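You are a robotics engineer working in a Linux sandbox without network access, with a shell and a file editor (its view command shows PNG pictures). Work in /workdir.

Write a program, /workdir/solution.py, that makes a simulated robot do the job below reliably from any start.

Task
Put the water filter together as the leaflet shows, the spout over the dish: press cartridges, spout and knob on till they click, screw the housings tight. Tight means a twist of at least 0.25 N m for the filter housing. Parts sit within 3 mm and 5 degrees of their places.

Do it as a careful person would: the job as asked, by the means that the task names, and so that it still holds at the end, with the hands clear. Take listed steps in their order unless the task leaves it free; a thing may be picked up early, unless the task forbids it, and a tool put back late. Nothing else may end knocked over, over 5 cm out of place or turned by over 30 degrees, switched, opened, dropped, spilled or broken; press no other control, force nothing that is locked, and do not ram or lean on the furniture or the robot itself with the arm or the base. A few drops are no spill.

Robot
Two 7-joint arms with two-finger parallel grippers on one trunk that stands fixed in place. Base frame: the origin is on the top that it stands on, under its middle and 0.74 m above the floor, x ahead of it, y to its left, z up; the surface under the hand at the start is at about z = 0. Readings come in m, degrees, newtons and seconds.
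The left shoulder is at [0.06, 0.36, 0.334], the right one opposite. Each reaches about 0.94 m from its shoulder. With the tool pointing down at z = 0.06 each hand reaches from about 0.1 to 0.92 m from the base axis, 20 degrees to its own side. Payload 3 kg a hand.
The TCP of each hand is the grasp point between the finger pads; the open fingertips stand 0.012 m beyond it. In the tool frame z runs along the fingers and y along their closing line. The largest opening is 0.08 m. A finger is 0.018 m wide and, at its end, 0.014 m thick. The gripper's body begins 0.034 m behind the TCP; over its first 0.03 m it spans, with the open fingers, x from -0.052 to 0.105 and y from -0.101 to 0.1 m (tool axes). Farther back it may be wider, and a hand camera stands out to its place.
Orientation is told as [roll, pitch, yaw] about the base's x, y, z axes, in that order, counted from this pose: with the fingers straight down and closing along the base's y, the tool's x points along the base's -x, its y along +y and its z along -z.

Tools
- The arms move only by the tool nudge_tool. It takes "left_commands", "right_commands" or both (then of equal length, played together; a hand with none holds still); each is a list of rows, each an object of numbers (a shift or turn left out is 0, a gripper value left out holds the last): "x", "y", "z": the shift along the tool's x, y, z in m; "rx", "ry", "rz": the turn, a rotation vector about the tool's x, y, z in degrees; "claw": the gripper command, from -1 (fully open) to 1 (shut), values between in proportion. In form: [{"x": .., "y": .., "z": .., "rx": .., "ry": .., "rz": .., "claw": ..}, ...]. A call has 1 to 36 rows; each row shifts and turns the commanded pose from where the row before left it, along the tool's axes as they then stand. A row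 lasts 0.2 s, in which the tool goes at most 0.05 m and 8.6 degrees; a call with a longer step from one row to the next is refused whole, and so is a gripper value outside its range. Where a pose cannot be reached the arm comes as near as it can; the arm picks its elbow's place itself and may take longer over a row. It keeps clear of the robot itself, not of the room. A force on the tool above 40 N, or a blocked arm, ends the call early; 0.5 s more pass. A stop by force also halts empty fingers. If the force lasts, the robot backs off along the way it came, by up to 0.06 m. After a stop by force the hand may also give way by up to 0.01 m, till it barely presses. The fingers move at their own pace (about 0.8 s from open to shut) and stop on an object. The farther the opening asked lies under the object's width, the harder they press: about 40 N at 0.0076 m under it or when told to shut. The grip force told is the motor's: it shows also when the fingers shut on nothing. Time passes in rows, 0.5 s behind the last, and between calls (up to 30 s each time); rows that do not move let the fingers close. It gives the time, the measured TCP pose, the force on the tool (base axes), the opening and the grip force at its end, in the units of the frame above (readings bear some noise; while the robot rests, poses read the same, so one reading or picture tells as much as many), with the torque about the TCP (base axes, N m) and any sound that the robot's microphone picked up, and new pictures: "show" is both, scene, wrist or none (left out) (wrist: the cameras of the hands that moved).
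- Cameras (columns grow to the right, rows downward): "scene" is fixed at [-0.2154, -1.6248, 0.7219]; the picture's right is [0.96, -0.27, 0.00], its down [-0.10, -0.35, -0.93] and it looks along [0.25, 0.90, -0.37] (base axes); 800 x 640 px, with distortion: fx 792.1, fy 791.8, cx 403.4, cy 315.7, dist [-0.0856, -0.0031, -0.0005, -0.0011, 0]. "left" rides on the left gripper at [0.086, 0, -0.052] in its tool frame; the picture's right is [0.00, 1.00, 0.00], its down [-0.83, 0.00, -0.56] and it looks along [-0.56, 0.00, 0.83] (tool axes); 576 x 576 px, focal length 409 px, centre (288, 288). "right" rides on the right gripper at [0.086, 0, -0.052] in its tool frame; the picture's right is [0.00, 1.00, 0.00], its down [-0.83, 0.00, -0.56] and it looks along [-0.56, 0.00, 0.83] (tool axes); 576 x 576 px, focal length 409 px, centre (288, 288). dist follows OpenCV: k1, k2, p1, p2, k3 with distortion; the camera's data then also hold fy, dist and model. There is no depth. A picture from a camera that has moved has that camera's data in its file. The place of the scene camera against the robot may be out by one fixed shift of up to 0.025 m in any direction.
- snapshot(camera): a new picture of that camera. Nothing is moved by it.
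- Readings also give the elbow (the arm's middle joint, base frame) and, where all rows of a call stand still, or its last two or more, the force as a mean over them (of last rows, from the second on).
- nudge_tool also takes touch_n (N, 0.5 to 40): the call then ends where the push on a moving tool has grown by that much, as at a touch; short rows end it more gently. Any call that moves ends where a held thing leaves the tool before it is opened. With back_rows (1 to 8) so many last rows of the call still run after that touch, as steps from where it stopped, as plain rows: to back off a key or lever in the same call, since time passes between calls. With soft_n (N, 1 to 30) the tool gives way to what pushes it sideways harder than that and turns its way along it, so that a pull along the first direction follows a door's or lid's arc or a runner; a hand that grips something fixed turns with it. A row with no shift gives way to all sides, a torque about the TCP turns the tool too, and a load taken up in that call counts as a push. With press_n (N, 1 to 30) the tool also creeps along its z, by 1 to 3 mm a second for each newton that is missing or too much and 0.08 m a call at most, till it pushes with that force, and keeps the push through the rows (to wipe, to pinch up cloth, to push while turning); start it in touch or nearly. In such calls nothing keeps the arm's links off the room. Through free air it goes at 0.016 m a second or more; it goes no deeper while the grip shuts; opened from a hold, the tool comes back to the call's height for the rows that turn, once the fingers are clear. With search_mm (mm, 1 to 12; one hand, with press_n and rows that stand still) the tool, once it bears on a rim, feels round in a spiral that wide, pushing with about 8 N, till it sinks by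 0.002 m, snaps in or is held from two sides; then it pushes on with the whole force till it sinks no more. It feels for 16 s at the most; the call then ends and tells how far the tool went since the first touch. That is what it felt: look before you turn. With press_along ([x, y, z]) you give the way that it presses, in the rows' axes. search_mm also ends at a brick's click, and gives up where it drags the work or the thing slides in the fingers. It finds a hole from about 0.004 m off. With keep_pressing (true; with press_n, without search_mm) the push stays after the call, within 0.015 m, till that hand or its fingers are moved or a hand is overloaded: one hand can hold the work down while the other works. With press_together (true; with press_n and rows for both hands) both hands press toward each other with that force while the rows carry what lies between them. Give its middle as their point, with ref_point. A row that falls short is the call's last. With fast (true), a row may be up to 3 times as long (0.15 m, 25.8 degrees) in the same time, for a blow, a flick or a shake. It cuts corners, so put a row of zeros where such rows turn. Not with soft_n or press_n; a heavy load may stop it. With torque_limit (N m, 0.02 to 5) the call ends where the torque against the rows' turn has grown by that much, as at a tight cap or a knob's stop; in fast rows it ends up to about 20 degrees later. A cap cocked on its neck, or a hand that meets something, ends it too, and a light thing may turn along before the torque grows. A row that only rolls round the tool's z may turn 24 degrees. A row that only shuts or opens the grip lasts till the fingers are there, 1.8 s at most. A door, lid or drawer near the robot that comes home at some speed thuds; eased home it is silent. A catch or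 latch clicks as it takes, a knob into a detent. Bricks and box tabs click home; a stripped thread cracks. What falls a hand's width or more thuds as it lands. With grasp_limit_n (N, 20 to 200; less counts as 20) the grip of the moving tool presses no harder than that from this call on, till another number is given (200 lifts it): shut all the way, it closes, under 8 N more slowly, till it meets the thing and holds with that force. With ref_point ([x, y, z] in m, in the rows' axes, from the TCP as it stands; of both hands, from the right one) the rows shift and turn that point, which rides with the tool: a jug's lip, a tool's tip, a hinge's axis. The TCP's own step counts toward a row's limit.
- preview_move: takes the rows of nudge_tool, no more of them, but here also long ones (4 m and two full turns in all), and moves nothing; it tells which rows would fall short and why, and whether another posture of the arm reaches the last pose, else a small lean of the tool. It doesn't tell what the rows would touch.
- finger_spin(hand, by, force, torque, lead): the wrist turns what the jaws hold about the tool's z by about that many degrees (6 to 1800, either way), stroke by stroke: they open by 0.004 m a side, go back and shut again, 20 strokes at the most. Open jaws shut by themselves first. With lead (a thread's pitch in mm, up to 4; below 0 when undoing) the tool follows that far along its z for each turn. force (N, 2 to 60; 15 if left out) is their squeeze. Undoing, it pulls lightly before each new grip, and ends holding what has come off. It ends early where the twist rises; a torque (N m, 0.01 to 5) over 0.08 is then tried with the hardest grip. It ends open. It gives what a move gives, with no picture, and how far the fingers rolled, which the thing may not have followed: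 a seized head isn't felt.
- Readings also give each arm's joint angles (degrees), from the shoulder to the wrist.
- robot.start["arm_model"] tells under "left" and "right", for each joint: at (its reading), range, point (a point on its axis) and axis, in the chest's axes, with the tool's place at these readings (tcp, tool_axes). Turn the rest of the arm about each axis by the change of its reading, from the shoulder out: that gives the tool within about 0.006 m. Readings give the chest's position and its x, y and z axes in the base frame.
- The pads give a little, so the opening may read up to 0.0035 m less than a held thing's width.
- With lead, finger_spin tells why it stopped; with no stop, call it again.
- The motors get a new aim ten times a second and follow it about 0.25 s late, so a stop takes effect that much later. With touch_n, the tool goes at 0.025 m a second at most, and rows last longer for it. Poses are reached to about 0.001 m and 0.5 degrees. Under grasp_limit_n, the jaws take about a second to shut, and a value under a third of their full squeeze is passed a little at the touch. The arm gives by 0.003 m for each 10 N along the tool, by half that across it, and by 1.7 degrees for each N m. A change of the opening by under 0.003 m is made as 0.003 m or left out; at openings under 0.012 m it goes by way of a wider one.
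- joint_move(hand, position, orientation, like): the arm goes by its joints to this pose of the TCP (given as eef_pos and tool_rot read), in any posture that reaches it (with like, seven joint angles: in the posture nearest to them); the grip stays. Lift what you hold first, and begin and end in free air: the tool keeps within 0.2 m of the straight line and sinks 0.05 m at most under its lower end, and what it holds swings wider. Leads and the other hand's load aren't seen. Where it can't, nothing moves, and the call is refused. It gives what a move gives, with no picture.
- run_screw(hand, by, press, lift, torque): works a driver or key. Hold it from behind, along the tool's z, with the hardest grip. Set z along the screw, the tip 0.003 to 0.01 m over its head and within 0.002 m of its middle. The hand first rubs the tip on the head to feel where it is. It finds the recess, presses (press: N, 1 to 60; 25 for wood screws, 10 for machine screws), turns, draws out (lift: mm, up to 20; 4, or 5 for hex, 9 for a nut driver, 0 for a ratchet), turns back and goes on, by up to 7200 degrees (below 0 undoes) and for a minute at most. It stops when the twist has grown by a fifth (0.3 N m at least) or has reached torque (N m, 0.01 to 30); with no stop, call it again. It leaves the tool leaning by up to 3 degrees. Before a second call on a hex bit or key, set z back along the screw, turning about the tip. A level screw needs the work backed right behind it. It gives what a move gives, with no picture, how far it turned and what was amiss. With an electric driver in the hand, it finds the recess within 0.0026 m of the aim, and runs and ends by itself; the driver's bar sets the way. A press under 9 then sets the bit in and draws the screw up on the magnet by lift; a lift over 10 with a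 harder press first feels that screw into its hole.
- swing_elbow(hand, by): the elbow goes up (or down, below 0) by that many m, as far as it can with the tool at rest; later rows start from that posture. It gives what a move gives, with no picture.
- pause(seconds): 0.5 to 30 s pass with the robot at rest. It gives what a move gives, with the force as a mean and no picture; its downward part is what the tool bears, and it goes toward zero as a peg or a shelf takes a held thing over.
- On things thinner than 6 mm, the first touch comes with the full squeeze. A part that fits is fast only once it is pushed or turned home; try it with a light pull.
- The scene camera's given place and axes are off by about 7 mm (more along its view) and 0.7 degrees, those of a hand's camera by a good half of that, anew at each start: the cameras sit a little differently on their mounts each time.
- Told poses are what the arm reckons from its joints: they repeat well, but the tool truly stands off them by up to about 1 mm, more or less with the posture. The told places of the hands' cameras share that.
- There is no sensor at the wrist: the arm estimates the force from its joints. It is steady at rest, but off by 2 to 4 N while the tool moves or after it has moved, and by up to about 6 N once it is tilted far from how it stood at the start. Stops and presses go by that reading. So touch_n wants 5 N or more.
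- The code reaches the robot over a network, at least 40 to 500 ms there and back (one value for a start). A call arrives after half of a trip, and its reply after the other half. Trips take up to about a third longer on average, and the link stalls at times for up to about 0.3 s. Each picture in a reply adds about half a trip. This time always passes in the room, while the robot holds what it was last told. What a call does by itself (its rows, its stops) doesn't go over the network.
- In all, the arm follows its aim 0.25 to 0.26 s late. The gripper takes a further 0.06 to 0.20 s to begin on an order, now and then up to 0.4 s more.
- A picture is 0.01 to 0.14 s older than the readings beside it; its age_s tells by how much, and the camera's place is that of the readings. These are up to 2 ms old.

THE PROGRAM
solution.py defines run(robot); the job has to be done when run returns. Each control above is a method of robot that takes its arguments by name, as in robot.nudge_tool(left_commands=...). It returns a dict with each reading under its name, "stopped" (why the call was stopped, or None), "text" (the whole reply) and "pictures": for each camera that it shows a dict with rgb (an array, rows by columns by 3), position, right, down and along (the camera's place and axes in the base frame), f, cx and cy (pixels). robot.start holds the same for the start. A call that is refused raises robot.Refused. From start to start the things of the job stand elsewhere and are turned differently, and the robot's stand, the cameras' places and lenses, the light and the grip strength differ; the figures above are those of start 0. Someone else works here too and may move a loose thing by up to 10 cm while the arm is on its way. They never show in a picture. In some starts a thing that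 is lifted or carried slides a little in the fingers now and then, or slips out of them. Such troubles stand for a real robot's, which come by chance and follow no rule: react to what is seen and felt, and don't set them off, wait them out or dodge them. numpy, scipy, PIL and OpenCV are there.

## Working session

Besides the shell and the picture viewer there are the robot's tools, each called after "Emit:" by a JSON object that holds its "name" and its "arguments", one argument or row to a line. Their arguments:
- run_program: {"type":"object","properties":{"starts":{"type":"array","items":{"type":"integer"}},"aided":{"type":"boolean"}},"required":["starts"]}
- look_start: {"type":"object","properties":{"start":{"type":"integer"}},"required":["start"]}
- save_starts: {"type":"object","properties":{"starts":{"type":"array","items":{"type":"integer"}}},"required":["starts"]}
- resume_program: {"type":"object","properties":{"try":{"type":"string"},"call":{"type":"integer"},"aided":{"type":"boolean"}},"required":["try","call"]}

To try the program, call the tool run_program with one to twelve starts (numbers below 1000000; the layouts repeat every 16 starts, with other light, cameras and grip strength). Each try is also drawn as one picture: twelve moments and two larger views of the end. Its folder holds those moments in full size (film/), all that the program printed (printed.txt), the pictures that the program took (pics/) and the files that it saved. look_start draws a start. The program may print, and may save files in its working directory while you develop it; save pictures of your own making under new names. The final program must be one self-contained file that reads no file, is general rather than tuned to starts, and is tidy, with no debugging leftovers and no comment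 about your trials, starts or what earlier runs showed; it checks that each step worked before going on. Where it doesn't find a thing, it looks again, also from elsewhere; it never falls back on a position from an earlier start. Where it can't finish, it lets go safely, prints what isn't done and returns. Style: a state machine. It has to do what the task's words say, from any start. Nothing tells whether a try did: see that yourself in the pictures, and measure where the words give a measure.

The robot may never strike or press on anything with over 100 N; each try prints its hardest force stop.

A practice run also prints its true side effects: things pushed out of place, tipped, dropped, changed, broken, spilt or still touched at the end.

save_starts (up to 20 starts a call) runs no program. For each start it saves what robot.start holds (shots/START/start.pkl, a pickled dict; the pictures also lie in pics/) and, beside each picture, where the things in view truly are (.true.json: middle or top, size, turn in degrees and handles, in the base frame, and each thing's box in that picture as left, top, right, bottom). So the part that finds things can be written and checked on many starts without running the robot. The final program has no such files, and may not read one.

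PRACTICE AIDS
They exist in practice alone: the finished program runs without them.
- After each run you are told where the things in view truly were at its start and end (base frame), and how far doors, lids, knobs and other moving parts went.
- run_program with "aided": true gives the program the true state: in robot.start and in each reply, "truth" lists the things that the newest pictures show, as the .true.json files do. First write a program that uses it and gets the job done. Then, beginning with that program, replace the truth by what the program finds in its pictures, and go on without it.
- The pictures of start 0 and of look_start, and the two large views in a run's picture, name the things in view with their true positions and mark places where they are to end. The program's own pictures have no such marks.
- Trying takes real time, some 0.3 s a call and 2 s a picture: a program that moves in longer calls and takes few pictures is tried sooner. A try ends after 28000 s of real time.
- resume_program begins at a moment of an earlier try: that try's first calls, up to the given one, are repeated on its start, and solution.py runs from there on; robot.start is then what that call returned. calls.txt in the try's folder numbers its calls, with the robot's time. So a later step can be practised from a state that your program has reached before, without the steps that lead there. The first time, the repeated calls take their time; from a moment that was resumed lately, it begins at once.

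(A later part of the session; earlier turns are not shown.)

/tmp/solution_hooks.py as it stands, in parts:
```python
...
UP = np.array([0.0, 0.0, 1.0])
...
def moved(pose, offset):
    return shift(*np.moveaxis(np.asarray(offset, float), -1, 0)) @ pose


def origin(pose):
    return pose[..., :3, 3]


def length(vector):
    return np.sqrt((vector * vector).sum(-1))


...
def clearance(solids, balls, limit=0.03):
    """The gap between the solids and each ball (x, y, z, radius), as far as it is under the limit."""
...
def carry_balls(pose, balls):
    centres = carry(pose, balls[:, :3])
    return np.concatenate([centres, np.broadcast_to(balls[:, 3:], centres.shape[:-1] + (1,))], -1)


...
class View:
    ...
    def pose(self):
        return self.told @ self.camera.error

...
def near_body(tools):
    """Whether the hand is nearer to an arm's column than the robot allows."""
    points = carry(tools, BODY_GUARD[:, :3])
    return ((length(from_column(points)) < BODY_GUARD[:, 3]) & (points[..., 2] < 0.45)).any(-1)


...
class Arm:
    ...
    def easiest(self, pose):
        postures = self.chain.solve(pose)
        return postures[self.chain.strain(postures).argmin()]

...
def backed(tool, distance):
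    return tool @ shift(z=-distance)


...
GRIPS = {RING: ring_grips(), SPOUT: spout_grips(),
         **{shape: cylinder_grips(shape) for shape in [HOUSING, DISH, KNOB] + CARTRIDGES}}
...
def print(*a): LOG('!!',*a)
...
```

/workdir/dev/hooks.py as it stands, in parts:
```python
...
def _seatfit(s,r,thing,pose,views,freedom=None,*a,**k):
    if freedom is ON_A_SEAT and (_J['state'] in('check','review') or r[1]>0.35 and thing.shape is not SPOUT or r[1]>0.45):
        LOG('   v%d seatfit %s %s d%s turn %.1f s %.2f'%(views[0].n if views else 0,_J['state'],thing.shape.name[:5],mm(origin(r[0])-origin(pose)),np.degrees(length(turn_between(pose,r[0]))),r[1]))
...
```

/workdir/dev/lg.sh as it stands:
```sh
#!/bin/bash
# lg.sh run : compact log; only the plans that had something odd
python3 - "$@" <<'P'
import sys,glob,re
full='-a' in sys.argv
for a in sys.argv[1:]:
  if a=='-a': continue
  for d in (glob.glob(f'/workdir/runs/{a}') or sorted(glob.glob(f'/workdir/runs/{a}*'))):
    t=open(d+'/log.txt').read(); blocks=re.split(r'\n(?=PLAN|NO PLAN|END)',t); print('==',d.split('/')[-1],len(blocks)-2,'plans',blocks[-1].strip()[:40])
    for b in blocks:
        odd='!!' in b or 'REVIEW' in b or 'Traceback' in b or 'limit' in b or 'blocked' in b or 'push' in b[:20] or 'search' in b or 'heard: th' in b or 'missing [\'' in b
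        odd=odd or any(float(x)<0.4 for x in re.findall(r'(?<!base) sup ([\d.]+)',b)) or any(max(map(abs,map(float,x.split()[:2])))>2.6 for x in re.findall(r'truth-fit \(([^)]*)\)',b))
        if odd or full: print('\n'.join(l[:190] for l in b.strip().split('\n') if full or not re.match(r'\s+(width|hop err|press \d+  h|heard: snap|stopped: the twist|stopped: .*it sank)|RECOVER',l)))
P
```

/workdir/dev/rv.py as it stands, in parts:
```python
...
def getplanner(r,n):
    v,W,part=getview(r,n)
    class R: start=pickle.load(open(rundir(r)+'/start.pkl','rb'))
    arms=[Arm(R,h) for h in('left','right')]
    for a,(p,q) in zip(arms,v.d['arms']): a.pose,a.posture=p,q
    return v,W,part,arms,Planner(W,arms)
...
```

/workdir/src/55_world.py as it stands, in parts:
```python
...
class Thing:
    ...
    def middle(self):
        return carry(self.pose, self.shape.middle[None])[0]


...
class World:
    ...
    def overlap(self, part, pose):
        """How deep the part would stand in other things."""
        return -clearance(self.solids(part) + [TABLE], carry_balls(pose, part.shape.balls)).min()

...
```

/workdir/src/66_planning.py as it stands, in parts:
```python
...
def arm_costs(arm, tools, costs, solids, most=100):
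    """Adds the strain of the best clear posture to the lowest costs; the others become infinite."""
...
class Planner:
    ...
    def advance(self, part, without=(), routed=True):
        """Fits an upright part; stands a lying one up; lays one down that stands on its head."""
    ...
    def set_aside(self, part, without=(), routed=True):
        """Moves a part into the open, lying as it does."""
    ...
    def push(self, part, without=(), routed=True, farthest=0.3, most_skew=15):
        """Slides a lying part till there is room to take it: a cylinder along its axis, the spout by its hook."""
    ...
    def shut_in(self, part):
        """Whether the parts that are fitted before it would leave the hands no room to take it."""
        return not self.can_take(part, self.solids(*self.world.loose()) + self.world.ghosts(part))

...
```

```bash
cd /workdir && bash dev/lg.sh 050_start200 | cut -c1-170 | head -90
```

```text
== 050_start200 18 plans END clock 944 real 929
PLAN 278s push left white cartridge at [ 0.494 -0.039  0.017] [ 0.    -0.271 -0.   ] [-0.24 -0.1  -0.97]
   v33 appro d(0.4 -0.2 -0.0) turn 0 sup 0.84 truth-fit (-0.5 -0.2 0.1)
   orient white 0.00
   feel off (-0.8 -0.0 0.9)
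LOOK_AGAIN
PLAN 432s left black cartridge at [0.55  0.359 0.017] grip z69 tilt 60 -> up
   v44 appro d(0.2 0.6 0.0) turn 0 sup 0.84 truth-fit (-0.1 0.2 -0.1)
   hop refused left [ -85.   16.  107. -108.  -38.   82.  131.] [-48.  16.  52. -99.  -3.  68.  84.] [0.56 0.38 0.43] [0.52 0.36 0.37]
!! Setback: it found no way there; nothing moved
   (v45 in carry)
   feel off (0.1 -0.1 -0.1)
   hop refused left [ -85.   16.  107. -108.  -38.   82.  131.] [ -46.    5.   53. -112.   -8.   68.   78.] [0.56 0.38 0.43] [0.45 0.37 0.35]
!! Setback: it found no way there; nothing moved
   (v46 in carry)
   feel off (0.0 -0.1 0.0)
   hop refused left [ -85.   16.  107. -108.  -38.   82.  131.] [ -56.    9.   56. -110.    4.   78.   92.] [0.56 0.38 0.43] [0.5  0.38 0.34]
!! Setback: it found no way there; nothing moved
   (v47 in carry)
   feel off (0.0 0.0 0.0)
   v48 fit black d(-0.9 -0.6 -0.7) rot[0 1 0] sup 0.30 truth-fit (-0.2 0.8 0.7)
   feel off (-0.4 0.1 6.1)
   v49 check d(-0.8 -1.2 -0.0) turn 0 sup 0.83 truth-fit (-0.2 0.7 0.5)
PLAN 520s left white cartridge at [ 0.536 -0.259  0.017] grip z69 tilt 75 -> lie
   v53 appro d(0.1 -0.6 0.0) turn 0 sup 1.00 truth-fit (0.1 0.1 -0.1)
   stopped: stopped in row 36 (left hand): the held thing left the tool; the commanded pose is now the measured one
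   heard: thud
!! Setback: stopped in row 36 (left hand): the held thing left the tool; the commanded pose is now the measured one
   (v54 in carry)
   feel off (0.0 0.2 0.6)
LOOK_AGAIN
   v55 seatfit look_again white d(-2.0 0.7 0.7) turn 1.4 s 0.39
   v55 seatfit look_again white d(0.0 -0.8 0.1) turn 1.1 s 0.41
   orient white 0.00
NO PLAN
!! Setback: there is no way to the white cartridge
   (v63 in choose)
SURVEY
   v64 seatfit survey white d(-2.9 1.2 4.0) turn 1.3 s 0.48
   v64 seatfit survey white d(-0.9 -3.1 1.8) turn 1.3 s 0.37
   v64 seatfit survey white d(0.2 2.9 -2.7) turn 2.0 s 0.39
   v64 seatfit survey white d(-2.2 0.6 -3.5) turn 2.8 s 0.36
   v64 seatfit survey white d(-1.9 -2.0 -2.9) turn 2.1 s 0.35
   v64 seatfit survey white d(-0.2 -0.8 -0.3) turn 2.4 s 0.38
   v64 seatfit survey white d(0.9 -2.5 -3.3) turn 2.7 s 0.36
   v64 seatfit survey white d(0.5 -1.9 3.6) turn 2.9 s 0.36
   orient white -0.29
   v64 seatfit survey dish d(-0.3 1.5 -4.0) turn 0.8 s 0.52
SURVEYED ['white', 'black', 'green'] missing [] base (409.9 -119.6 0.0) ['(0.1 -0.7 3.7)', '(1.5 1.9 -0.3)']
NO PLAN
!! Setback: there is no way to the white cartridge
   (v82 in choose)
SURVEY
   v83 seatfit survey white d(-2.1 -1.7 -0.6) turn 1.4 s 0.38
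   v83 seatfit survey white d(-3.4 -1.7 1.2) turn 1.8 s 0.38
   v83 seatfit survey white d(-1.8 1.1 -2.5) turn 1.6 s 0.36
   v83 seatfit survey white d(-2.0 1.0 -2.6) turn 2.2 s 0.40
   v83 seatfit survey white d(-2.7 -1.6 -2.7) turn 2.0 s 0.36
   v83 seatfit survey white d(-0.7 -2.6 -0.5) turn 3.3 s 0.37
   v83 seatfit survey white d(-0.4 0.7 3.7) turn 2.1 s 0.36
   v83 seatfit survey white d(1.3 -1.3 -1.9) turn 2.1 s 0.38
   v83 seatfit survey white d(1.1 -1.2 3.2) turn 1.9 s 0.36
   v83 seatfit survey white d(-1.6 1.3 -2.7) turn 1.7 s 0.38
   orient white -0.30
   v83 seatfit survey dish d(-0.2 0.4 -4.5) turn 0.3 s 0.54
SURVEYED ['white', 'black', 'green'] missing [] base (409.9 -119.6 0.0) ['(0.1 -0.7 3.7)', '(1.5 1.9 -0.3)']
NO PLAN
!! Setback: there is no way to the white cartridge
   (v101 in choose)
SURVEY
   v102 seatfit survey white d(-2.1 -3.0 2.2) turn 1.1 s 0.42
   v102 seatfit survey white d(-3.5 1.8 -3.0) turn 2.6 s 0.35
   v102 seatfit survey white d(-2.7 1.2 1.2) turn 2.5 s 0.42
   v102 seatfit survey white d(-1.7 0.9 -2.0) turn 2.6 s 0.37
   v102 seatfit survey white d(-1.0 -1.8 -4.6) turn 2.1 s 0.40
   v102 seatfit survey white d(-0.9 -1.8 0.5) turn 1.8 s 0.36
   v102 seatfit survey white d(-2.2 -1.8 1.1) turn 2.4 s 0.37
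   v102 seatfit survey white d(-0.3 -0.9 2.0) turn 1.6 s 0.37
   v102 seatfit survey white d(0.8 -1.7 1.3) turn 3.1 s 0.37
   v102 seatfit survey white d(-1.0 1.4 -0.5) turn 3.3 s 0.38
   v102 seatfit survey white d(-1.5 1.7 -3.7) turn 1.7 s 0.37
   orient white -0.23
   v102 seatfit survey dish d(-0.4 1.0 -4.3) turn 0.1 s 0.52
SURVEYED ['white', 'black', 'green'] missing [] base (409.9 -119.6 0.0) ['(0.1 -0.7 3.7)', '(1.5 1.9 -0.3)']
NO PLAN
!! Setback: there is no way to the white cartridge
   (v120 in choose)
LEAVE
!! Not done: a white cartridge isn't fitted.
!! Not done: a housing isn't fitted.
```

```bash
cd /workdir && bash dev/lg.sh 050_start219 | cut -c1-170 | tail -50
```

```text
   v100 seatfit check spout d(-1.2 -0.0 0.6) turn 0.7 s 0.34
   v100 seatfit check spout d(-1.2 -0.0 0.6) turn 1.1 s 0.35
   v100 seatfit check spout d(-1.1 -0.0 0.7) turn 1.0 s 0.38
   v100 seatfit check spout d(-1.1 0.1 0.9) turn 0.4 s 0.40
   v100 seatfit check spout d(-0.8 0.0 -0.6) turn 1.2 s 0.43
   v100 seatfit check spout d(-1.1 0.3 0.1) turn 4.8 s 0.45
   v101 seatfit check spout d(-0.0 -0.1 0.4) turn 1.0 s 0.55
   v101 seatfit check spout d(0.0 -0.0 -1.0) turn 0.3 s 0.49
   v101 seatfit check spout d(0.1 -0.1 0.1) turn 2.8 s 0.44
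   v101 seatfit check spout d(0.1 -0.0 -0.2) turn 0.5 s 0.46
   v101 seatfit check spout d(0.1 0.0 -1.0) turn 0.5 s 0.47
   v101 seatfit check spout d(0.2 0.0 -0.5) turn 1.1 s 0.45
   v101 seatfit check spout d(0.2 0.0 -0.1) turn 0.5 s 0.45
   v101 seatfit check spout d(0.1 0.0 -1.6) turn 0.8 s 0.46
   v101 seatfit check spout d(0.2 -0.0 -0.5) turn 1.3 s 0.47
   v101 seatfit check spout d(0.1 0.0 -1.2) turn 0.4 s 0.50
   v101 seatfit check spout d(0.2 0.0 -1.3) turn 0.9 s 0.49
   v101 seatfit check spout d(0.2 0.1 -1.4) turn 0.9 s 0.50
   v101 seatfit check spout d(0.2 0.1 -1.2) turn 0.8 s 0.49
   v101 seatfit check spout d(0.1 0.1 -1.6) turn 0.8 s 0.51
   v101 seatfit check spout d(0.3 0.0 -1.1) turn 1.6 s 0.50
   v101 seatfit check spout d(0.0 0.1 0.1) turn 0.5 s 0.49
   v101 seatfit check spout d(-0.1 -0.0 -1.6) turn 1.2 s 0.49
   v101 seatfit check spout d(0.0 0.1 -1.2) turn 0.5 s 0.48
   v101 seatfit check spout d(0.1 0.1 -1.0) turn 2.9 s 0.49
   v101 seatfit check spout d(0.1 0.0 0.5) turn 2.3 s 0.45
   v101 seatfit check spout d(0.1 0.1 0.3) turn 1.2 s 0.43
   v101 seatfit check spout d(0.2 0.1 -0.6) turn 3.1 s 0.44
   v101 seatfit check spout d(0.3 0.2 -0.6) turn 2.3 s 0.45
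   v101 seatfit check spout d(-0.1 -0.1 1.0) turn 2.1 s 0.43
NO PLAN
!! Setback: there is no way to the knob
   (v103 in choose)
SURVEY
SURVEYED ['white', 'black', 'green'] missing [] base (410.7 -70.0 -0.0) ['(-3.1 0.8 4.2)', '(-3.9 0.7 -3.7)']
NO PLAN
!! Setback: there is no way to the knob
   (v122 in choose)
SURVEY
SURVEYED ['white', 'black', 'green'] missing [] base (410.7 -70.0 -0.0) ['(-3.1 0.8 4.2)', '(-3.9 0.7 -3.7)']
NO PLAN
!! Setback: there is no way to the knob
   (v141 in choose)
SURVEY
SURVEYED ['white', 'black', 'green'] missing [] base (410.7 -70.0 -0.0) ['(-3.1 0.8 4.2)', '(-3.9 0.7 -3.7)']
NO PLAN
!! Setback: there is no way to the knob
   (v160 in choose)
LEAVE
!! Not done: a knob isn't fitted.
```

```bash
cd /workdir && sed -i "s/if freedom is ON_A_SEAT and (_J\['state'\] in('check','review') or r\[1\]>0.35 and thing.shape is not SPOUT or r\[1\]>0.45):/if freedom is ON_A_SEAT and (_J['state'] in('check','review') and thing.shape is not SPOUT or r[1]>0.55):/" dev/hooks.py && grep -v seatfit runs/050_start219/log.txt | grep -n -B1 -A9 -E "PLAN.*knob" | cut -c1-170 | head -70; grep -E "^PLAN" runs/050_start219/log.txt | cut -c1-110
```

```text
20-   v29 check d(-0.6 0.1 0.0) turn 0 sup 0.95 truth-fit (-0.2 -0.1 0.0)
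21:PLAN 250s left knob at [ 0.525 -0.108  0.013] grip z19 tilt 10 -> up
22-   v30 appro d(-0.7 0.4 0.0) turn 0 sup 0.62 truth-fit (-0.3 0.3 -0.0)
23-   width 0.0285
24-   stopped: stopped in row 6 (left hand): the held thing left the tool; the commanded pose is now the measured one
25-   heard: thud
26-!! Setback: stopped in row 6 (left hand): the held thing left the tool; the commanded pose is now the measured one
27-   (v31 in carry)
28-RECOVER
29-   feel off (-0.2 0.1 0.3)
30-LOOK_AGAIN
PLAN 158s left seal ring at [ 0.306 -0.1    0.004] grip z16 tilt 0 -> seat
PLAN 191s left seal ring at [0.249 0.044 0.004] grip z16 tilt 0 -> seat
PLAN 220s left seal ring at [ 0.182 -0.059  0.004] grip z16 tilt 0 -> seat
PLAN 250s left knob at [ 0.525 -0.108  0.013] grip z19 tilt 10 -> up
PLAN 346s left green cartridge at [0.332 0.079 0.042] grip z52 tilt 0 -> up
PLAN 405s left housing at [0.309 0.165 0.028] grip z68 tilt 75 -> lie
PLAN 507s push left white cartridge at [ 0.328 -0.006  0.018] [-0.01   0.131 -0.   ] [ 0.  0. -1.]
PLAN 522s push left white cartridge at [ 0.328 -0.006  0.018] [-0.01   0.131 -0.   ] [ 0.  0. -1.]
PLAN 582s right green cartridge at [ 0.191 -0.03   0.043] grip z52 tilt 0 -> seat
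PLAN 628s left black cartridge at [0.513 0.242 0.017] grip z69 tilt 48 -> up
PLAN 679s left black cartridge at [0.51  0.25  0.042] grip z52 tilt 0 -> seat
PLAN 720s left white cartridge at [0.337 0.116 0.017] grip z16 tilt 75 -> lie
PLAN 757s left white cartridge at [0.53  0.271 0.017] grip z69 tilt 48 -> up
PLAN 792s left white cartridge at [0.53  0.269 0.043] grip z52 tilt 0 -> seat
PLAN 835s right housing at [0.156 0.128 0.028] grip z82 tilt 60 -> up
PLAN 893s right housing at [0.21  0.069 0.049] grip z92 tilt 0 -> seat
PLAN 991s left housing at [0.33  0.31  0.028] grip z82 tilt 48 -> up
PLAN 1046s right housing at [0.37  0.27  0.049] grip z92 tilt 0 -> seat
PLAN 1173s left housing at [0.47  0.45  0.028] grip z82 tilt 48 -> up
PLAN 1222s left housing at [0.469 0.349 0.049] grip z92 tilt 0 -> seat
PLAN 1330s left dish at [ 0.307 -0.303  0.01 ] grip z24 tilt 10 -> seat
PLAN 1375s left spout at [ 0.181 -0.172  0.008] grip z105 tilt 70 -> up
PLAN 1422s left spout at [0.207 0.027 0.075] grip z125 tilt 0 -> seat
```

View /workdir/runs/050_start219/film.png

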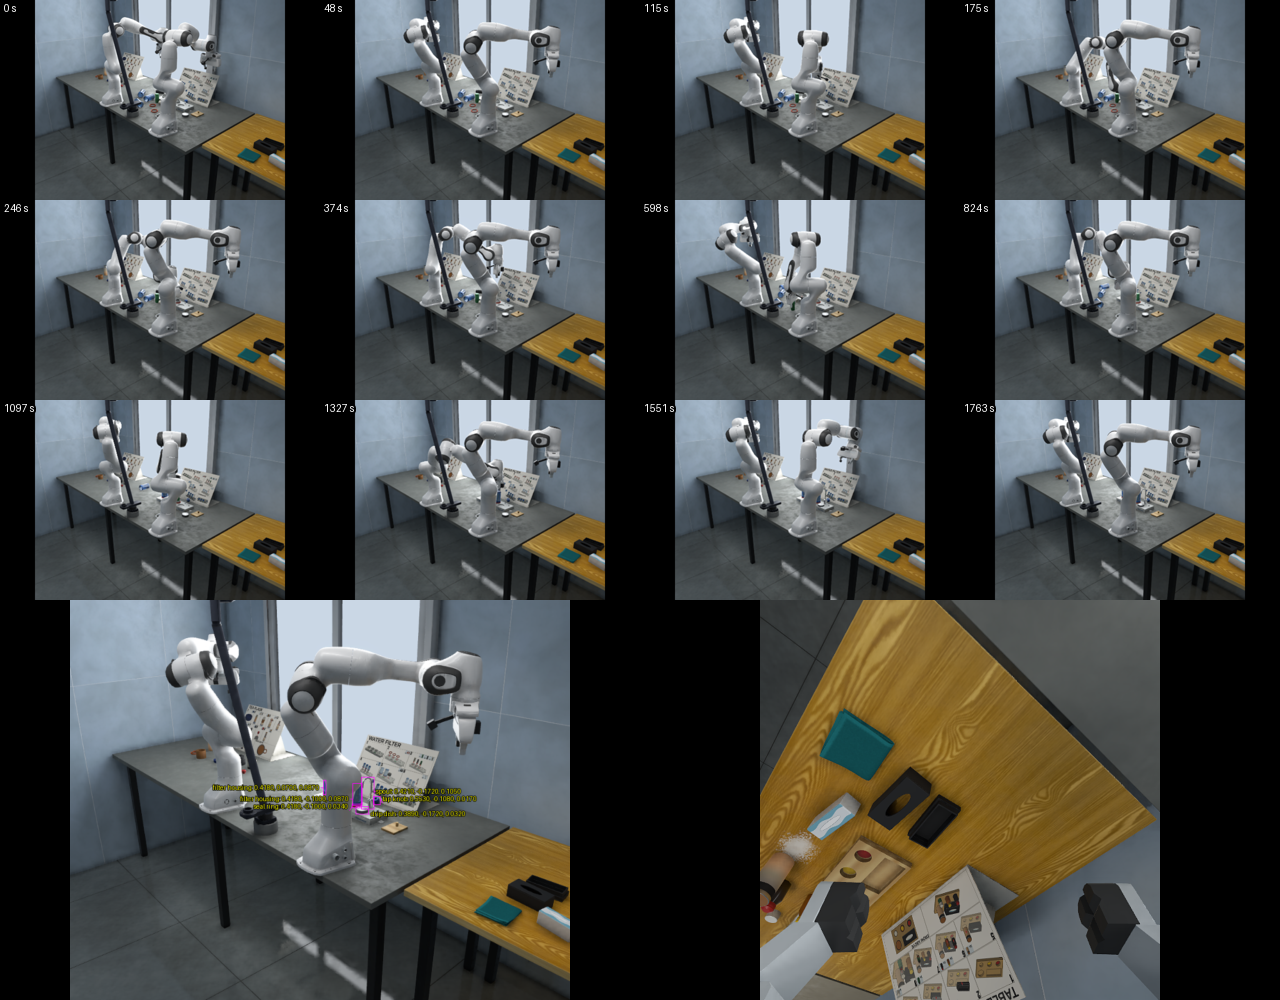

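View /workdir/runs/050_start200/film.png

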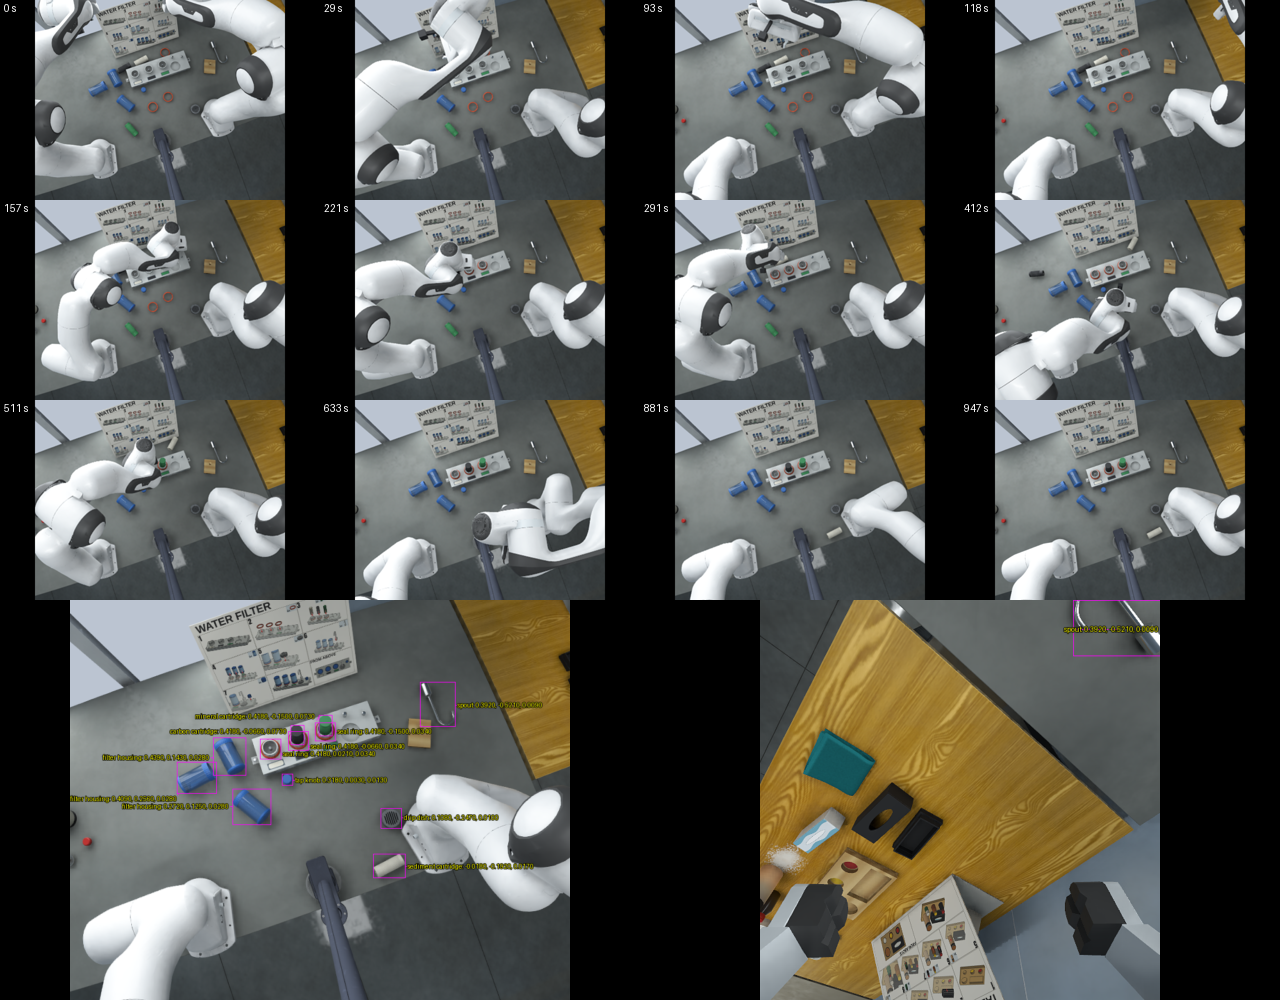

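```bash
cd /workdir && python3 dev/rv.py 050_start219 30 32 33 34 35 36; sed -n 27,96p src/30_solids.py; sed -n 40,148p src/62_routes.py
```

```text
def circle(x, y, z, radius, count=24):
    angle = np.arange(count) * 2 * np.pi / count
    return np.stack([x + radius * np.cos(angle), y + radius * np.sin(angle), np.full(count, float(z))], -1)


def box(xs, ys, zs):
    return Solid(list(itertools.product(xs, ys, zs)))


def post(x, y, bottom, top, radius, sides=16):
    return Solid(np.vstack([circle(x, y, z, radius, sides) for z in (bottom, top)]))


def rod(start, end, radius):
    along = unit(np.subtract(end, start))
    across = unit(np.cross(along, [0.1, 1.0, 0.0]))
    section = circle(0, 0, 0, radius, 8) @ np.array([across, np.cross(along, across), along])
    return Solid(np.vstack([section + start, section + end]))


def clearance(solids, balls, limit=0.03):
    """The gap between the solids and each ball (x, y, z, radius), as far as it is under the limit."""
    flat = balls.reshape(-1, 4)
    gaps = np.full(len(flat), limit)
    lows, highs = (flat[:, :3] - flat[:, 3:] - limit).T.copy(), (flat[:, :3] + flat[:, 3:] + limit).T.copy()
    least, most = np.nanmin(lows, 1, initial=np.inf), np.nanmax(highs, 1, initial=-np.inf)
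    for solid in solids:
        if (least > solid.high).any() or (most < solid.low).any():
            continue
        near = np.flatnonzero((lows[2] < solid.high[2]) & (lows[1] < solid.high[1]) & (highs[1] > solid.low[1]))
        near = near[(lows[0, near] < solid.high[0]) & (highs[0, near] > solid.low[0])]
        gaps[near] = np.minimum(gaps[near], solid.distance(flat[near, :3]) - flat[near, 3])
    return gaps.reshape(balls.shape[:-1])


def balls_at(xs, ys, zs, radius):
    return np.stack(grid(np.atleast_1d(xs), np.atleast_1d(ys), np.atleast_1d(zs), [radius]), -1)


def carry_balls(pose, balls):
    centres = carry(pose, balls[:, :3])
    return np.concatenate([centres, np.broadcast_to(balls[:, 3:], centres.shape[:-1] + (1,))], -1)


FINGER = np.array([(x, y, z) for x in (-0.009, 0.009)
                   for y, z in ((0, 0.012), (0.014, 0.012), (0.015, -0.004), (0.027, -0.034), (0, -0.034))])


def fingers(width):
    """Both fingers as solids in the tool frame."""
    return [Solid((FINGER + [0, width / 2, 0]) * [1, side, 1]) for side in (1, -1)]


def arm_column(x, y):
    """The part of an arm that stays in place, from its foot to its shoulder."""
    return [box((x - 0.16, x + 0.01), (y - 0.1, y + 0.1), (0, 0.015)), post(x, y, 0, 0.14, 0.075),
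            box((x - 0.15, x), (y - 0.08, y + 0.08), (0, 0.1)), post(x, y, 0.14, 0.22, 0.062),
            post(x, y, 0.22, 0.40, 0.1), rod((x, y, 0.32), (x + 0.04, 0.65 * y, 0.32), 0.075)]


def from_column(points):
    """The level way from the nearer arm's column to the points."""
    return points * [1, 1, 0] - [COLUMN_X, 0, 0] - np.copysign([0, COLUMN_Y, 0], points)


COLUMN_X, COLUMN_Y = 0.06, 0.36
TABLE = box((-1, 2), (-2, 2), (-1, 0))
TRUNK = [post(0, 0, 0, 0.04, 0.054), box((-0.11, 0.035), (-0.035, 0.035), (0.03, 0.125)),
         rod((-0.02, 0, 0.1), (-0.18, 0, 0.8), 0.04), *arm_column(COLUMN_X, COLUMN_Y), *arm_column(COLUMN_X, -COLUMN_Y)]
def arc(start, end, centre, swing, count):
    """Poses that go round the centre while the tool's heading changes by the swing."""
    share = np.linspace(0, 1, count + 1)[1:]
    first, last = (complex(*(origin(pose) - centre)[:2]) for pose in (start, end))
    radius, angle = abs(first) + share * (abs(last) - abs(first)), np.angle(first) + share * np.angle(last / first)
    (heading, lean), (_, last_lean) = heading_and_lean(start), heading_and_lean(end)
    leans = Rotation.from_rotvec(lean + share[:, None] * (last_lean - lean)).as_matrix()
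    places = shift(centre[0] + radius * np.cos(angle), centre[1] + radius * np.sin(angle),
                   start[2, 3] + share * (end[2, 3] - start[2, 3]))
    return places @ spin(2, heading + share * swing) @ make_pose(np.zeros((count, 3)), leans) @ TOOL_DOWN


def straight(start, end, count):
    return moved(start, np.linspace(0, 1, count + 1)[1:, None] * (origin(end) - origin(start)))


def detours(pose):
    """The shifts that a way from this pose may begin with: none, or out from under the shoulders."""
    if pose[0, 3] > 0.3 or pose[2, 3] > 0.25:
        return [np.zeros(3)]
    ahead = unit([0.4, 0, 0] - origin(pose) * [1, 1, 0])
    return [distance * ahead + rise * UP for distance, rise in ((0, 0), (0.08, 0.015), (0.15, 0.03), (0.1, 0.12))]


def way_up(pose, level, detour):
    """Eleven poses from this one up into the open."""
    corner = moved(pose, detour)
    return np.concatenate([[pose], straight(pose, corner, 3), straight(corner, in_the_open(corner, level), 7)])


def thinned(poses):
    """As few of the poses behind the first as the longest rows allow."""
    kept = [poses[0]]
    for before, pose, following in zip(poses, poses[1:], poses[2:]):
        bends = length(unit(origin(following) - origin(pose)) - unit(origin(pose) - origin(before))) > 0.3
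        if bends or differ(kept[-1], following, 0.046, 8):
            kept.append(pose)
    return polyline(kept + [poses[-1]], 0.047, 8.2)


def follow_clear(arm, posture, paths, balls, solids, margins, wanted=-1.0):
    """Follows each path from the posture.

    Returns the postures and a cost: infinite where the arm leaves its range or comes
    nearer to the solids than the margins, else growing as it comes nearer than is wanted.
    """
    postures = arm.chain.follow(np.broadcast_to(posture, paths.shape[:-3] + (7,)), paths)
    slack = arm.chain.slack(postures).min(-1)
    good = (slack > min(3.0, arm.chain.slack(np.asarray(posture)).min() - 1)) & (postures[..., 3].max(-1) < -0.5)
    good &= ~near_body(paths[:, 2:]).any(-1)
    costs = np.full(len(paths), np.inf)
    if good.any():
        gaps = clearance(solids, carry_balls(paths[good], balls)).min(-1)
        link_gaps = clearance(solids, arm.link_balls(postures[good])).min(-1)
        clear = (gaps > margins) & (link_gaps > np.minimum(link_gaps[:, :1] - 0.005, 0))
        costs[good] = np.where(clear, 60 * np.maximum(wanted - np.minimum(gaps, link_gaps), 0), np.inf).sum(-1)
    return postures, costs


def find_route(arm, start, posture, entry, end, balls, solids):
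    """A way from the start to the entry from which the arm can go on straight to the end, or None."""
    shortest = wrap(heading_and_lean(entry)[0] - heading_and_lean(start)[0])
    first_gap = clearance(solids, carry_balls(start, balls)).min()
    levels = [level for level in LEVELS if level == 0 or level > min(start[2, 3], entry[2, 3])]
    onward = np.concatenate([straight(entry, end, 3), straight(end, backed(end, RETREAT), 2)])
    sidesteps = list(itertools.product(detours(start), detours(entry)))
    swings = shortest, shortest - math.copysign(2 * np.pi, shortest)
    for group, swing in itertools.product(filter(None, (sidesteps[:1], sidesteps[1:])), swings):
        choices = [(level, *pair) for level in levels for pair in group]
        count = 3 + math.ceil(max(abs(swing) / 0.12, length(origin(entry) - origin(start)) / 0.025,
                                  length(turn_between(start, entry)) / 0.1))
        ends = [(way_up(start, level, out), way_up(entry, level, back)) for level, out, back in choices]
        paths = np.array([[*up[1:], *arc(up[-1], down[-1], arm.chain.shoulder, swing, count), *down[-2::-1], *onward]
                          for up, down in ends])
        margins = np.repeat([min(first_gap, 0) - 0.002, 0.002, 0, -1], [10, count, 10, 5])
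        wanted = np.repeat([-1, 0.02, -1], [10, count, 15])
        postures, costs = follow_clear(arm, posture, paths, balls, solids, margins, wanted)
        costs += arm.chain.strain(postures[:, -5:]).max(1) + 0.15 * abs(swing)
        costs += [2 * (level + length(out) + length(back)) for level, out, back in choices]
        best = costs.argmin()
        if np.isfinite(costs[best]):
            return Route([thinned(np.concatenate([[start], paths[best, :-5]]))], postures[best, -3], costs[best])
    return None


def find_hop(arm, start, posture, entry, end, balls, solids):
    """A way that takes the best posture for the end high above the table, or None."""
    first_gap = clearance(solids, carry_balls(start, balls)).min()
    ups = np.stack([way_up(start, level, detour) for level in LEVELS[:-3:-1] for detour in detours(start)])
    rises, blocked = follow_clear(arm, posture, ups[:, 1:], balls, solids, min(first_gap, 0) - 0.002)
    if blocked.all():
        return None
    up, risen = ups[blocked.argmin()], rises[blocked.argmin(), -1]
    postures = arm.chain.solve(end)
    clear = clearance(solids, arm.link_balls(np.nan_to_num(postures))).min(-1) > 0
    strains = np.where(clear, arm.chain.strain(postures), np.inf)
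    best = np.argsort(strains)[:min(12, np.isfinite(strains).sum())]
    for detour in detours(entry) if len(best) else ():
        down = way_up(entry, LEVELS[-1], detour)
        back = np.concatenate([[end, backed(end, RETREAT), end], straight(end, entry, 3), down[1:]])
        margins = np.repeat([-1, 0], [6, 10])
        tops, blocked = follow_clear(arm, postures[best], np.stack([back] * len(best)), balls, solids, margins)
        for i in np.flatnonzero(blocked == 0):
            swing = np.linspace(risen, tops[i, -1], 24)
            tools = arm.chain.tool(swing)
            gaps = clearance(solids, np.concatenate([carry_balls(tools, balls), arm.link_balls(swing)[:, 4:]], 1))
            if gaps.min() > 0.025 and not near_body(tools).any():
                return Route([thinned(up), thinned(down[::-1])], postures[best[i]], strains[best[i]] + 2, tops[i, -1])
    return None
```

View /workdir/v/a.png

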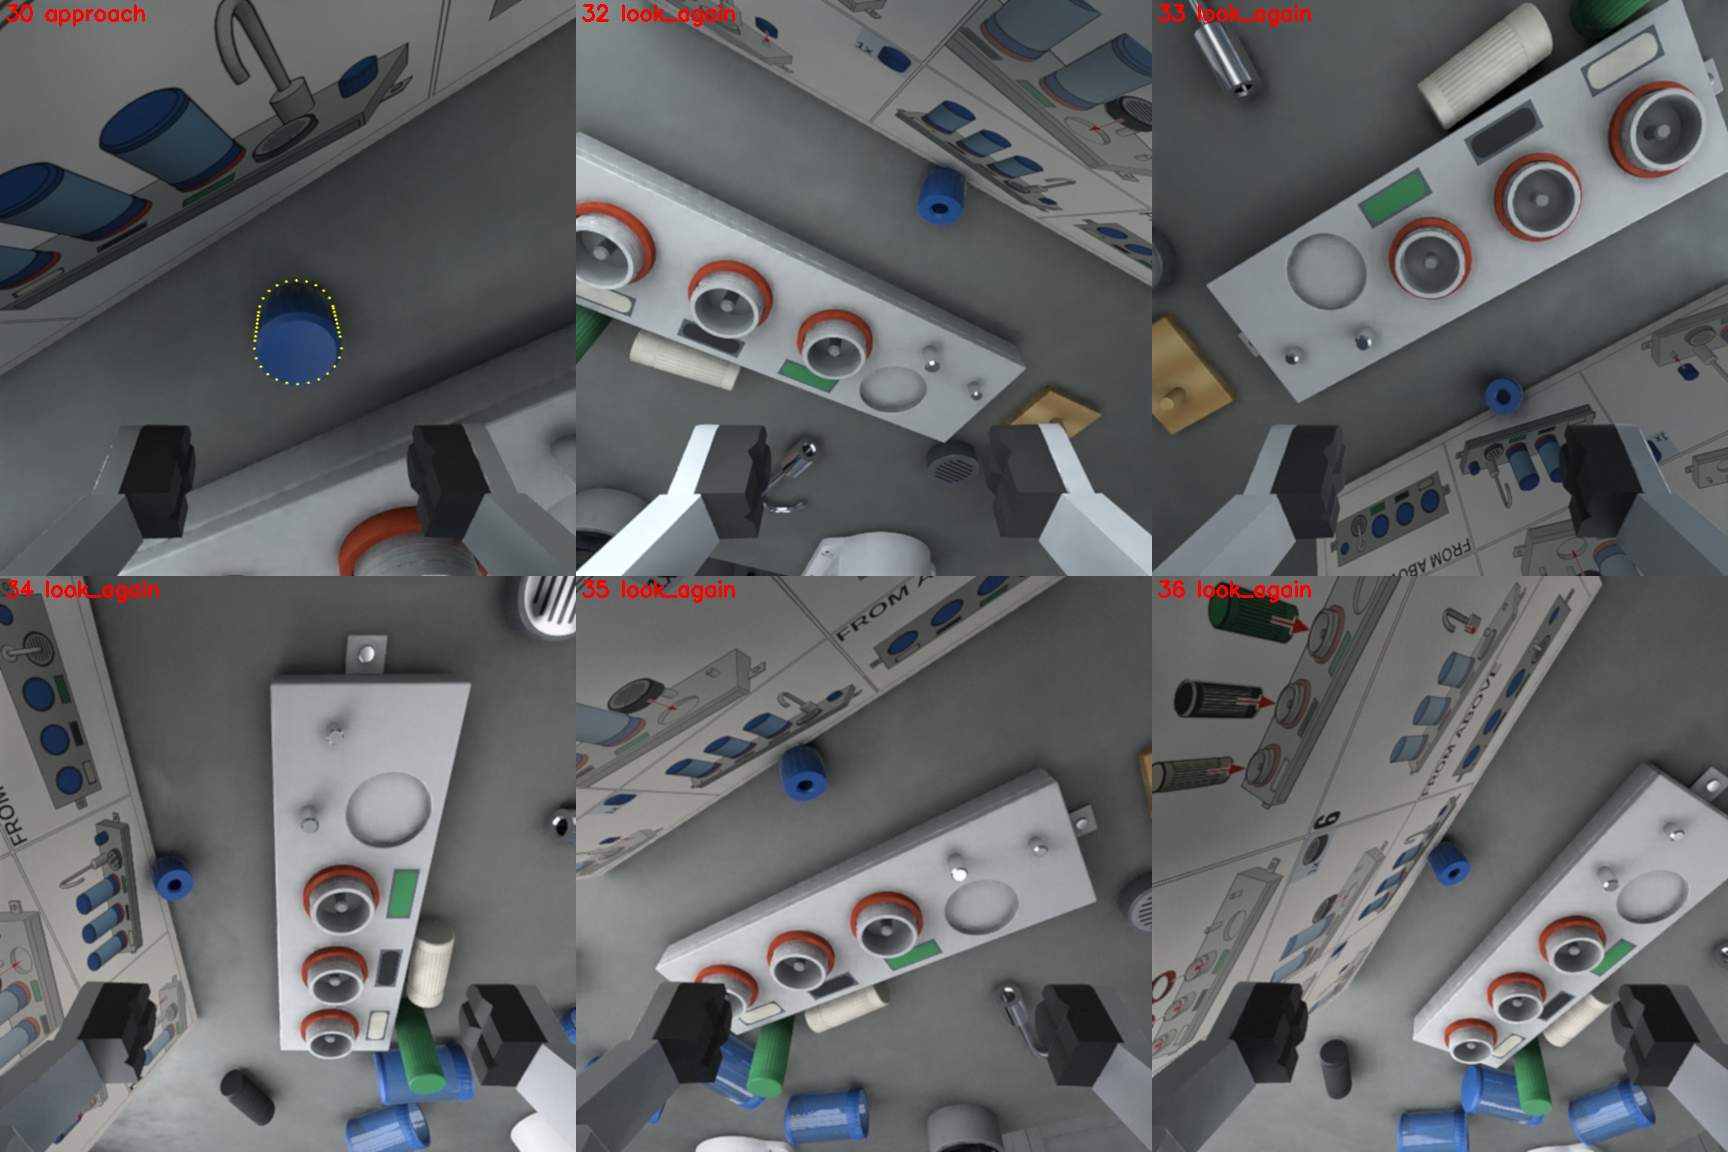

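```bash
cd /workdir && cat > /tmp/t2.py <<'E'
import sys,time; sys.path.insert(0,'/workdir/dev')
from rv import *
for run,n,name in (('050_start219',37,'knob'),('050_start219',103,'knob'),('050_start200',63,'white cartridge')):
    v,W,part,arms,P=getplanner(run,n)
    for a in arms: a.pose=a.park; a.posture=a.easiest(a.park)
    k=[p for p in W.parts if p.shape.name==name][0]
    print(run,n,k.middle.round(4),k.pose[:3,2].round(2),'overlap',W.overlap(k,k.pose).round(4),'leaflet',origin(W.leaflet.pose).round(3))
    solids=P.solids(k)
    lifted = carry_balls(moved(k.pose, np.arange(0.006, 0.06, 0.006)[:, None] * UP), k.shape.balls)
    print(' lifted',clearance(solids,lifted).min().round(4))
    picks=P.picks(k,GRIPS[k.shape],solids); print(' picks',len(picks) and len(picks[0]))
    if picks:
        print(' near_body',near_body(picks[1]).mean(),[np.isfinite(arm_costs(a,picks[1],picks[3],solids,400)).sum() for a in arms], 'reach',[length(origin(backed(picks[1], 0.207)) - a.chain.shoulder).min().round(2) for a in arms])
        ok=~near_body(picks[1]); print(picks[1][ok][:,:3,2].round(2)[:12])
    print(' shut_in',P.shut_in(k),'aside',bool(P.set_aside(k)),'adv',bool(P.advance(k)),'push',bool(P.push(k)),k.set_aside)
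E
python3 /tmp/t2.py; sed -n 1,89p src/20_kinematics.py
```

```text
# ---------------------------------------------------------------------------
# Kinematics of one arm.
# ---------------------------------------------------------------------------
class Chain:
    """Forward and inverse kinematics. Postures are seven joint angles in radians."""

    LINKS = [shift(a) @ turn(0, twist) @ shift(z=d) for a, d, twist in (
        (0, 0, 0), (0, 0, -90), (0, 0.316, 90), (0.0825, 0, 90), (-0.0825, 0.384, -90), (0, 0, 90), (0.088, 0, 90))]
    TOOL = shift(z=0.207) @ turn(2, 180)
    ZERO = np.radians([0, 0, 0, 0, 0, 180, 0])

    def __init__(self, model, chest):
        self.shoulder = np.array(model["point"][0]) + chest
        side = np.sign(model["axis"][0][2])
        self.sign = np.array([side, 1, side, -1, side, -1, side])
        ends = self.posture(np.array(model["range"]).T)
        self.low, self.high = ends.min(0), ends.max(0)

    def posture(self, readings):
        return np.radians(readings) * self.sign + self.ZERO

    def readings(self, posture):
        return np.degrees((posture - self.ZERO) * self.sign)

    def frames(self, posture):
        """The poses of the seven links and of the tool."""
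        joints = spin(2, posture)
        frames = [shift(*self.shoulder)]
        for i, link in enumerate(self.LINKS):
            frames.append(frames[-1] @ link @ joints[..., i, :, :])
        return np.stack(frames[1:] + [frames[-1] @ self.TOOL], -3)

    def tool(self, posture):
        return self.frames(posture)[..., -1, :, :]

    def slack(self, posture):
        """How far the joint that is nearest to its end stands from it, in degrees."""
        gap = np.minimum(posture - self.low, self.high - posture).min(-1)
        return np.degrees(np.nan_to_num(gap, nan=-1.0))

    def strain(self, posture):
        """Small for relaxed postures, infinite for those out of range."""
        share = (2 * posture - self.low - self.high) / (self.high - self.low)
        strain = (share ** 2 * [1, 0.3, 2, 0.2, 1, 0.2, 0.3]).sum(-1)
        strain += 50 * (np.maximum(np.abs(share) - 0.8, 0) ** 2).sum(-1)
        strain += 20 * np.maximum(posture[..., 3] + 0.9, 0) ** 2 + 5 * np.maximum(np.abs(posture[..., 4]) - 1.6, 0) ** 2
        return np.where((self.slack(posture) > 3) & (posture[..., 3] < -0.6), strain, np.inf)

    def solve(self, pose, samples=40):
        """Postures that reach the pose, for evenly spaced angles of the last joint (nan where none)."""
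        last = np.linspace(self.low[6], self.high[6], samples + 2)[1:-1]
        wrist = (pose @ invert(self.TOOL))[..., None, :, :] @ spin(2, -last) @ invert(self.LINKS[6])
        reach = np.einsum("...ji,...j->...i", wrist[..., :3, :3], self.shoulder - origin(wrist))
        upper, fore = complex(-0.0825, -0.316), complex(-0.0825, 0.384)
        with np.errstate(invalid="ignore"):
            cosine = (abs(upper) ** 2 + abs(fore) ** 2 - length(reach) ** 2) / (2 * abs(upper * fore))
            elbow = wrap(np.angle(upper / fore) + np.arccos(cosine))
            span = upper * np.exp(-1j * elbow) - fore
            roll = np.arcsin(reach[..., 2] / span.real)
        postures = []
        for fifth in (roll, wrap(np.pi - roll)):
            sixth = np.arctan2(span.imag, span.real * np.cos(fifth)) - np.arctan2(reach[..., 1], reach[..., 0])
            lower = (self.LINKS[3] @ spin(2, elbow) @ self.LINKS[4] @ spin(2, fifth) @ self.LINKS[5] @ spin(2, sixth))
            ball = wrist[..., :3, :3] @ np.swapaxes(lower[..., :3, :3], -1, -2)
            for way in (1, -1):
                postures.append(np.stack(np.broadcast_arrays(
                    np.arctan2(way * ball[..., 1, 2], way * ball[..., 0, 2]),
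                    way * np.arccos(np.clip(ball[..., 2, 2], -1, 1)),
                    np.arctan2(way * ball[..., 2, 1], -way * ball[..., 2, 0]),
                    elbow, fifth, sixth % (2 * np.pi), last), -1))
        return np.concatenate(postures, -2)

    def follow(self, posture, poses):
        """The postures along a row of poses when the joints move as little as they can (nan where they fail)."""
        trail = []
        for goal in np.moveaxis(poses, -3, 0):
            for _ in range(4):
                frames = self.frames(posture)
                tool, axes = frames[..., -1, :, :], frames[..., :7, :3, 2]
                twist = np.cross(tool[..., :3, :3], goal[..., :3, :3], axis=-2).sum(-1) / 2
                error = np.concatenate([origin(goal) - origin(tool), twist], -1)
                levers = origin(tool)[..., None, :] - origin(frames)[..., :7, :]
                effect = np.concatenate([np.cross(axes, levers), axes], -1)
                square = np.swapaxes(effect, -1, -2) @ effect + 1e-5 * np.eye(6)
                posture = posture + np.clip((effect @ np.linalg.solve(square, error[..., None]))[..., 0], -0.4, 0.4)
                if not (length(error) > 0.02).any():
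                    break
            trail.append(np.where(length(error)[..., None] < 0.03, posture, np.nan))
        return np.stack(trail, -2)Traceback (most recent call last):
  File "/tmp/t2.py", line 7, in <module>
    print(run,n,k.middle.round(4),k.pose[:3,2].round(2),'overlap',W.overlap(k,k.pose).round(4),'leaflet',origin(W.leaflet.pose).round(3))
                ^^^^^^^^
  File "/workdir/src/55_world.py", line 80, in middle
    return carry(self.pose, self.shape.middle[None])[0]
           ~~~~~^^^^^^^^^^^^^^^^^^^^^^^^^^^^^^^^^^^^
  File "/workdir/src/10_geometry.py", line 47, in carry
    return points @ np.swapaxes(pose[..., :3, :3], -1, -2) + pose[..., None, :3, 3]
                                ~~~~^^^^^^^^^^^^^
TypeError: 'NoneType' object is not subscriptable
```

```bash
cd /workdir && sed -i "s/('050_start219',37,'knob')/('050_start219',40,'knob')/" /tmp/t2.py && python3 /tmp/t2.py
```

```text
050_start219 40 [ 0.5533 -0.1077  0.0176] [ 0.43  0.03 -0.9 ] overlap -0.0039 leaflet [ 0.568 -0.11   0.   ]
 lifted 0.0099
 picks 8
 near_body 0.0 [np.int64(8), np.int64(8)] reach [np.float64(0.61), np.float64(0.46)]
[[ 0.43  0.03 -0.9 ]
 [ 0.43  0.03 -0.9 ]
 [ 0.43  0.03 -0.9 ]
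 [ 0.43  0.03 -0.9 ]
 [ 0.57  0.08 -0.81]
 [ 0.58 -0.01 -0.81]
 [ 0.13  0.18 -0.98]
 [ 0.15 -0.16 -0.98]]
 shut_in True aside False adv False push False 0
050_start219 103 [ 0.5533 -0.1077  0.0176] [ 0.43  0.03 -0.9 ] overlap -0.0039 leaflet [ 0.568 -0.11   0.   ]
 lifted 0.0099
 picks 0
 shut_in True aside False adv False push False 0
050_start200 63 [-0.0187 -0.1915  0.0171] [ 0.13 -0.99  0.  ] overlap -0.0 leaflet [ 0.571 -0.105  0.   ]
 lifted 0.006
 picks 9
 near_body 0.0 [np.int64(1), np.int64(0)] reach [np.float64(0.49), np.float64(0.21)]
[[ 0.03 -0.26 -0.97]
 [ 0.06 -0.5  -0.87]
 [ 0.03 -0.26 -0.97]
 [ 0.   -0.   -1.  ]
 [ 0.03 -0.26 -0.97]
 [ 0.   -0.   -1.  ]
 [ 0.03 -0.26 -0.97]
 [ 0.   -0.   -1.  ]
 [ 0.03 -0.26 -0.97]]
 shut_in False aside False adv False push False 0
```

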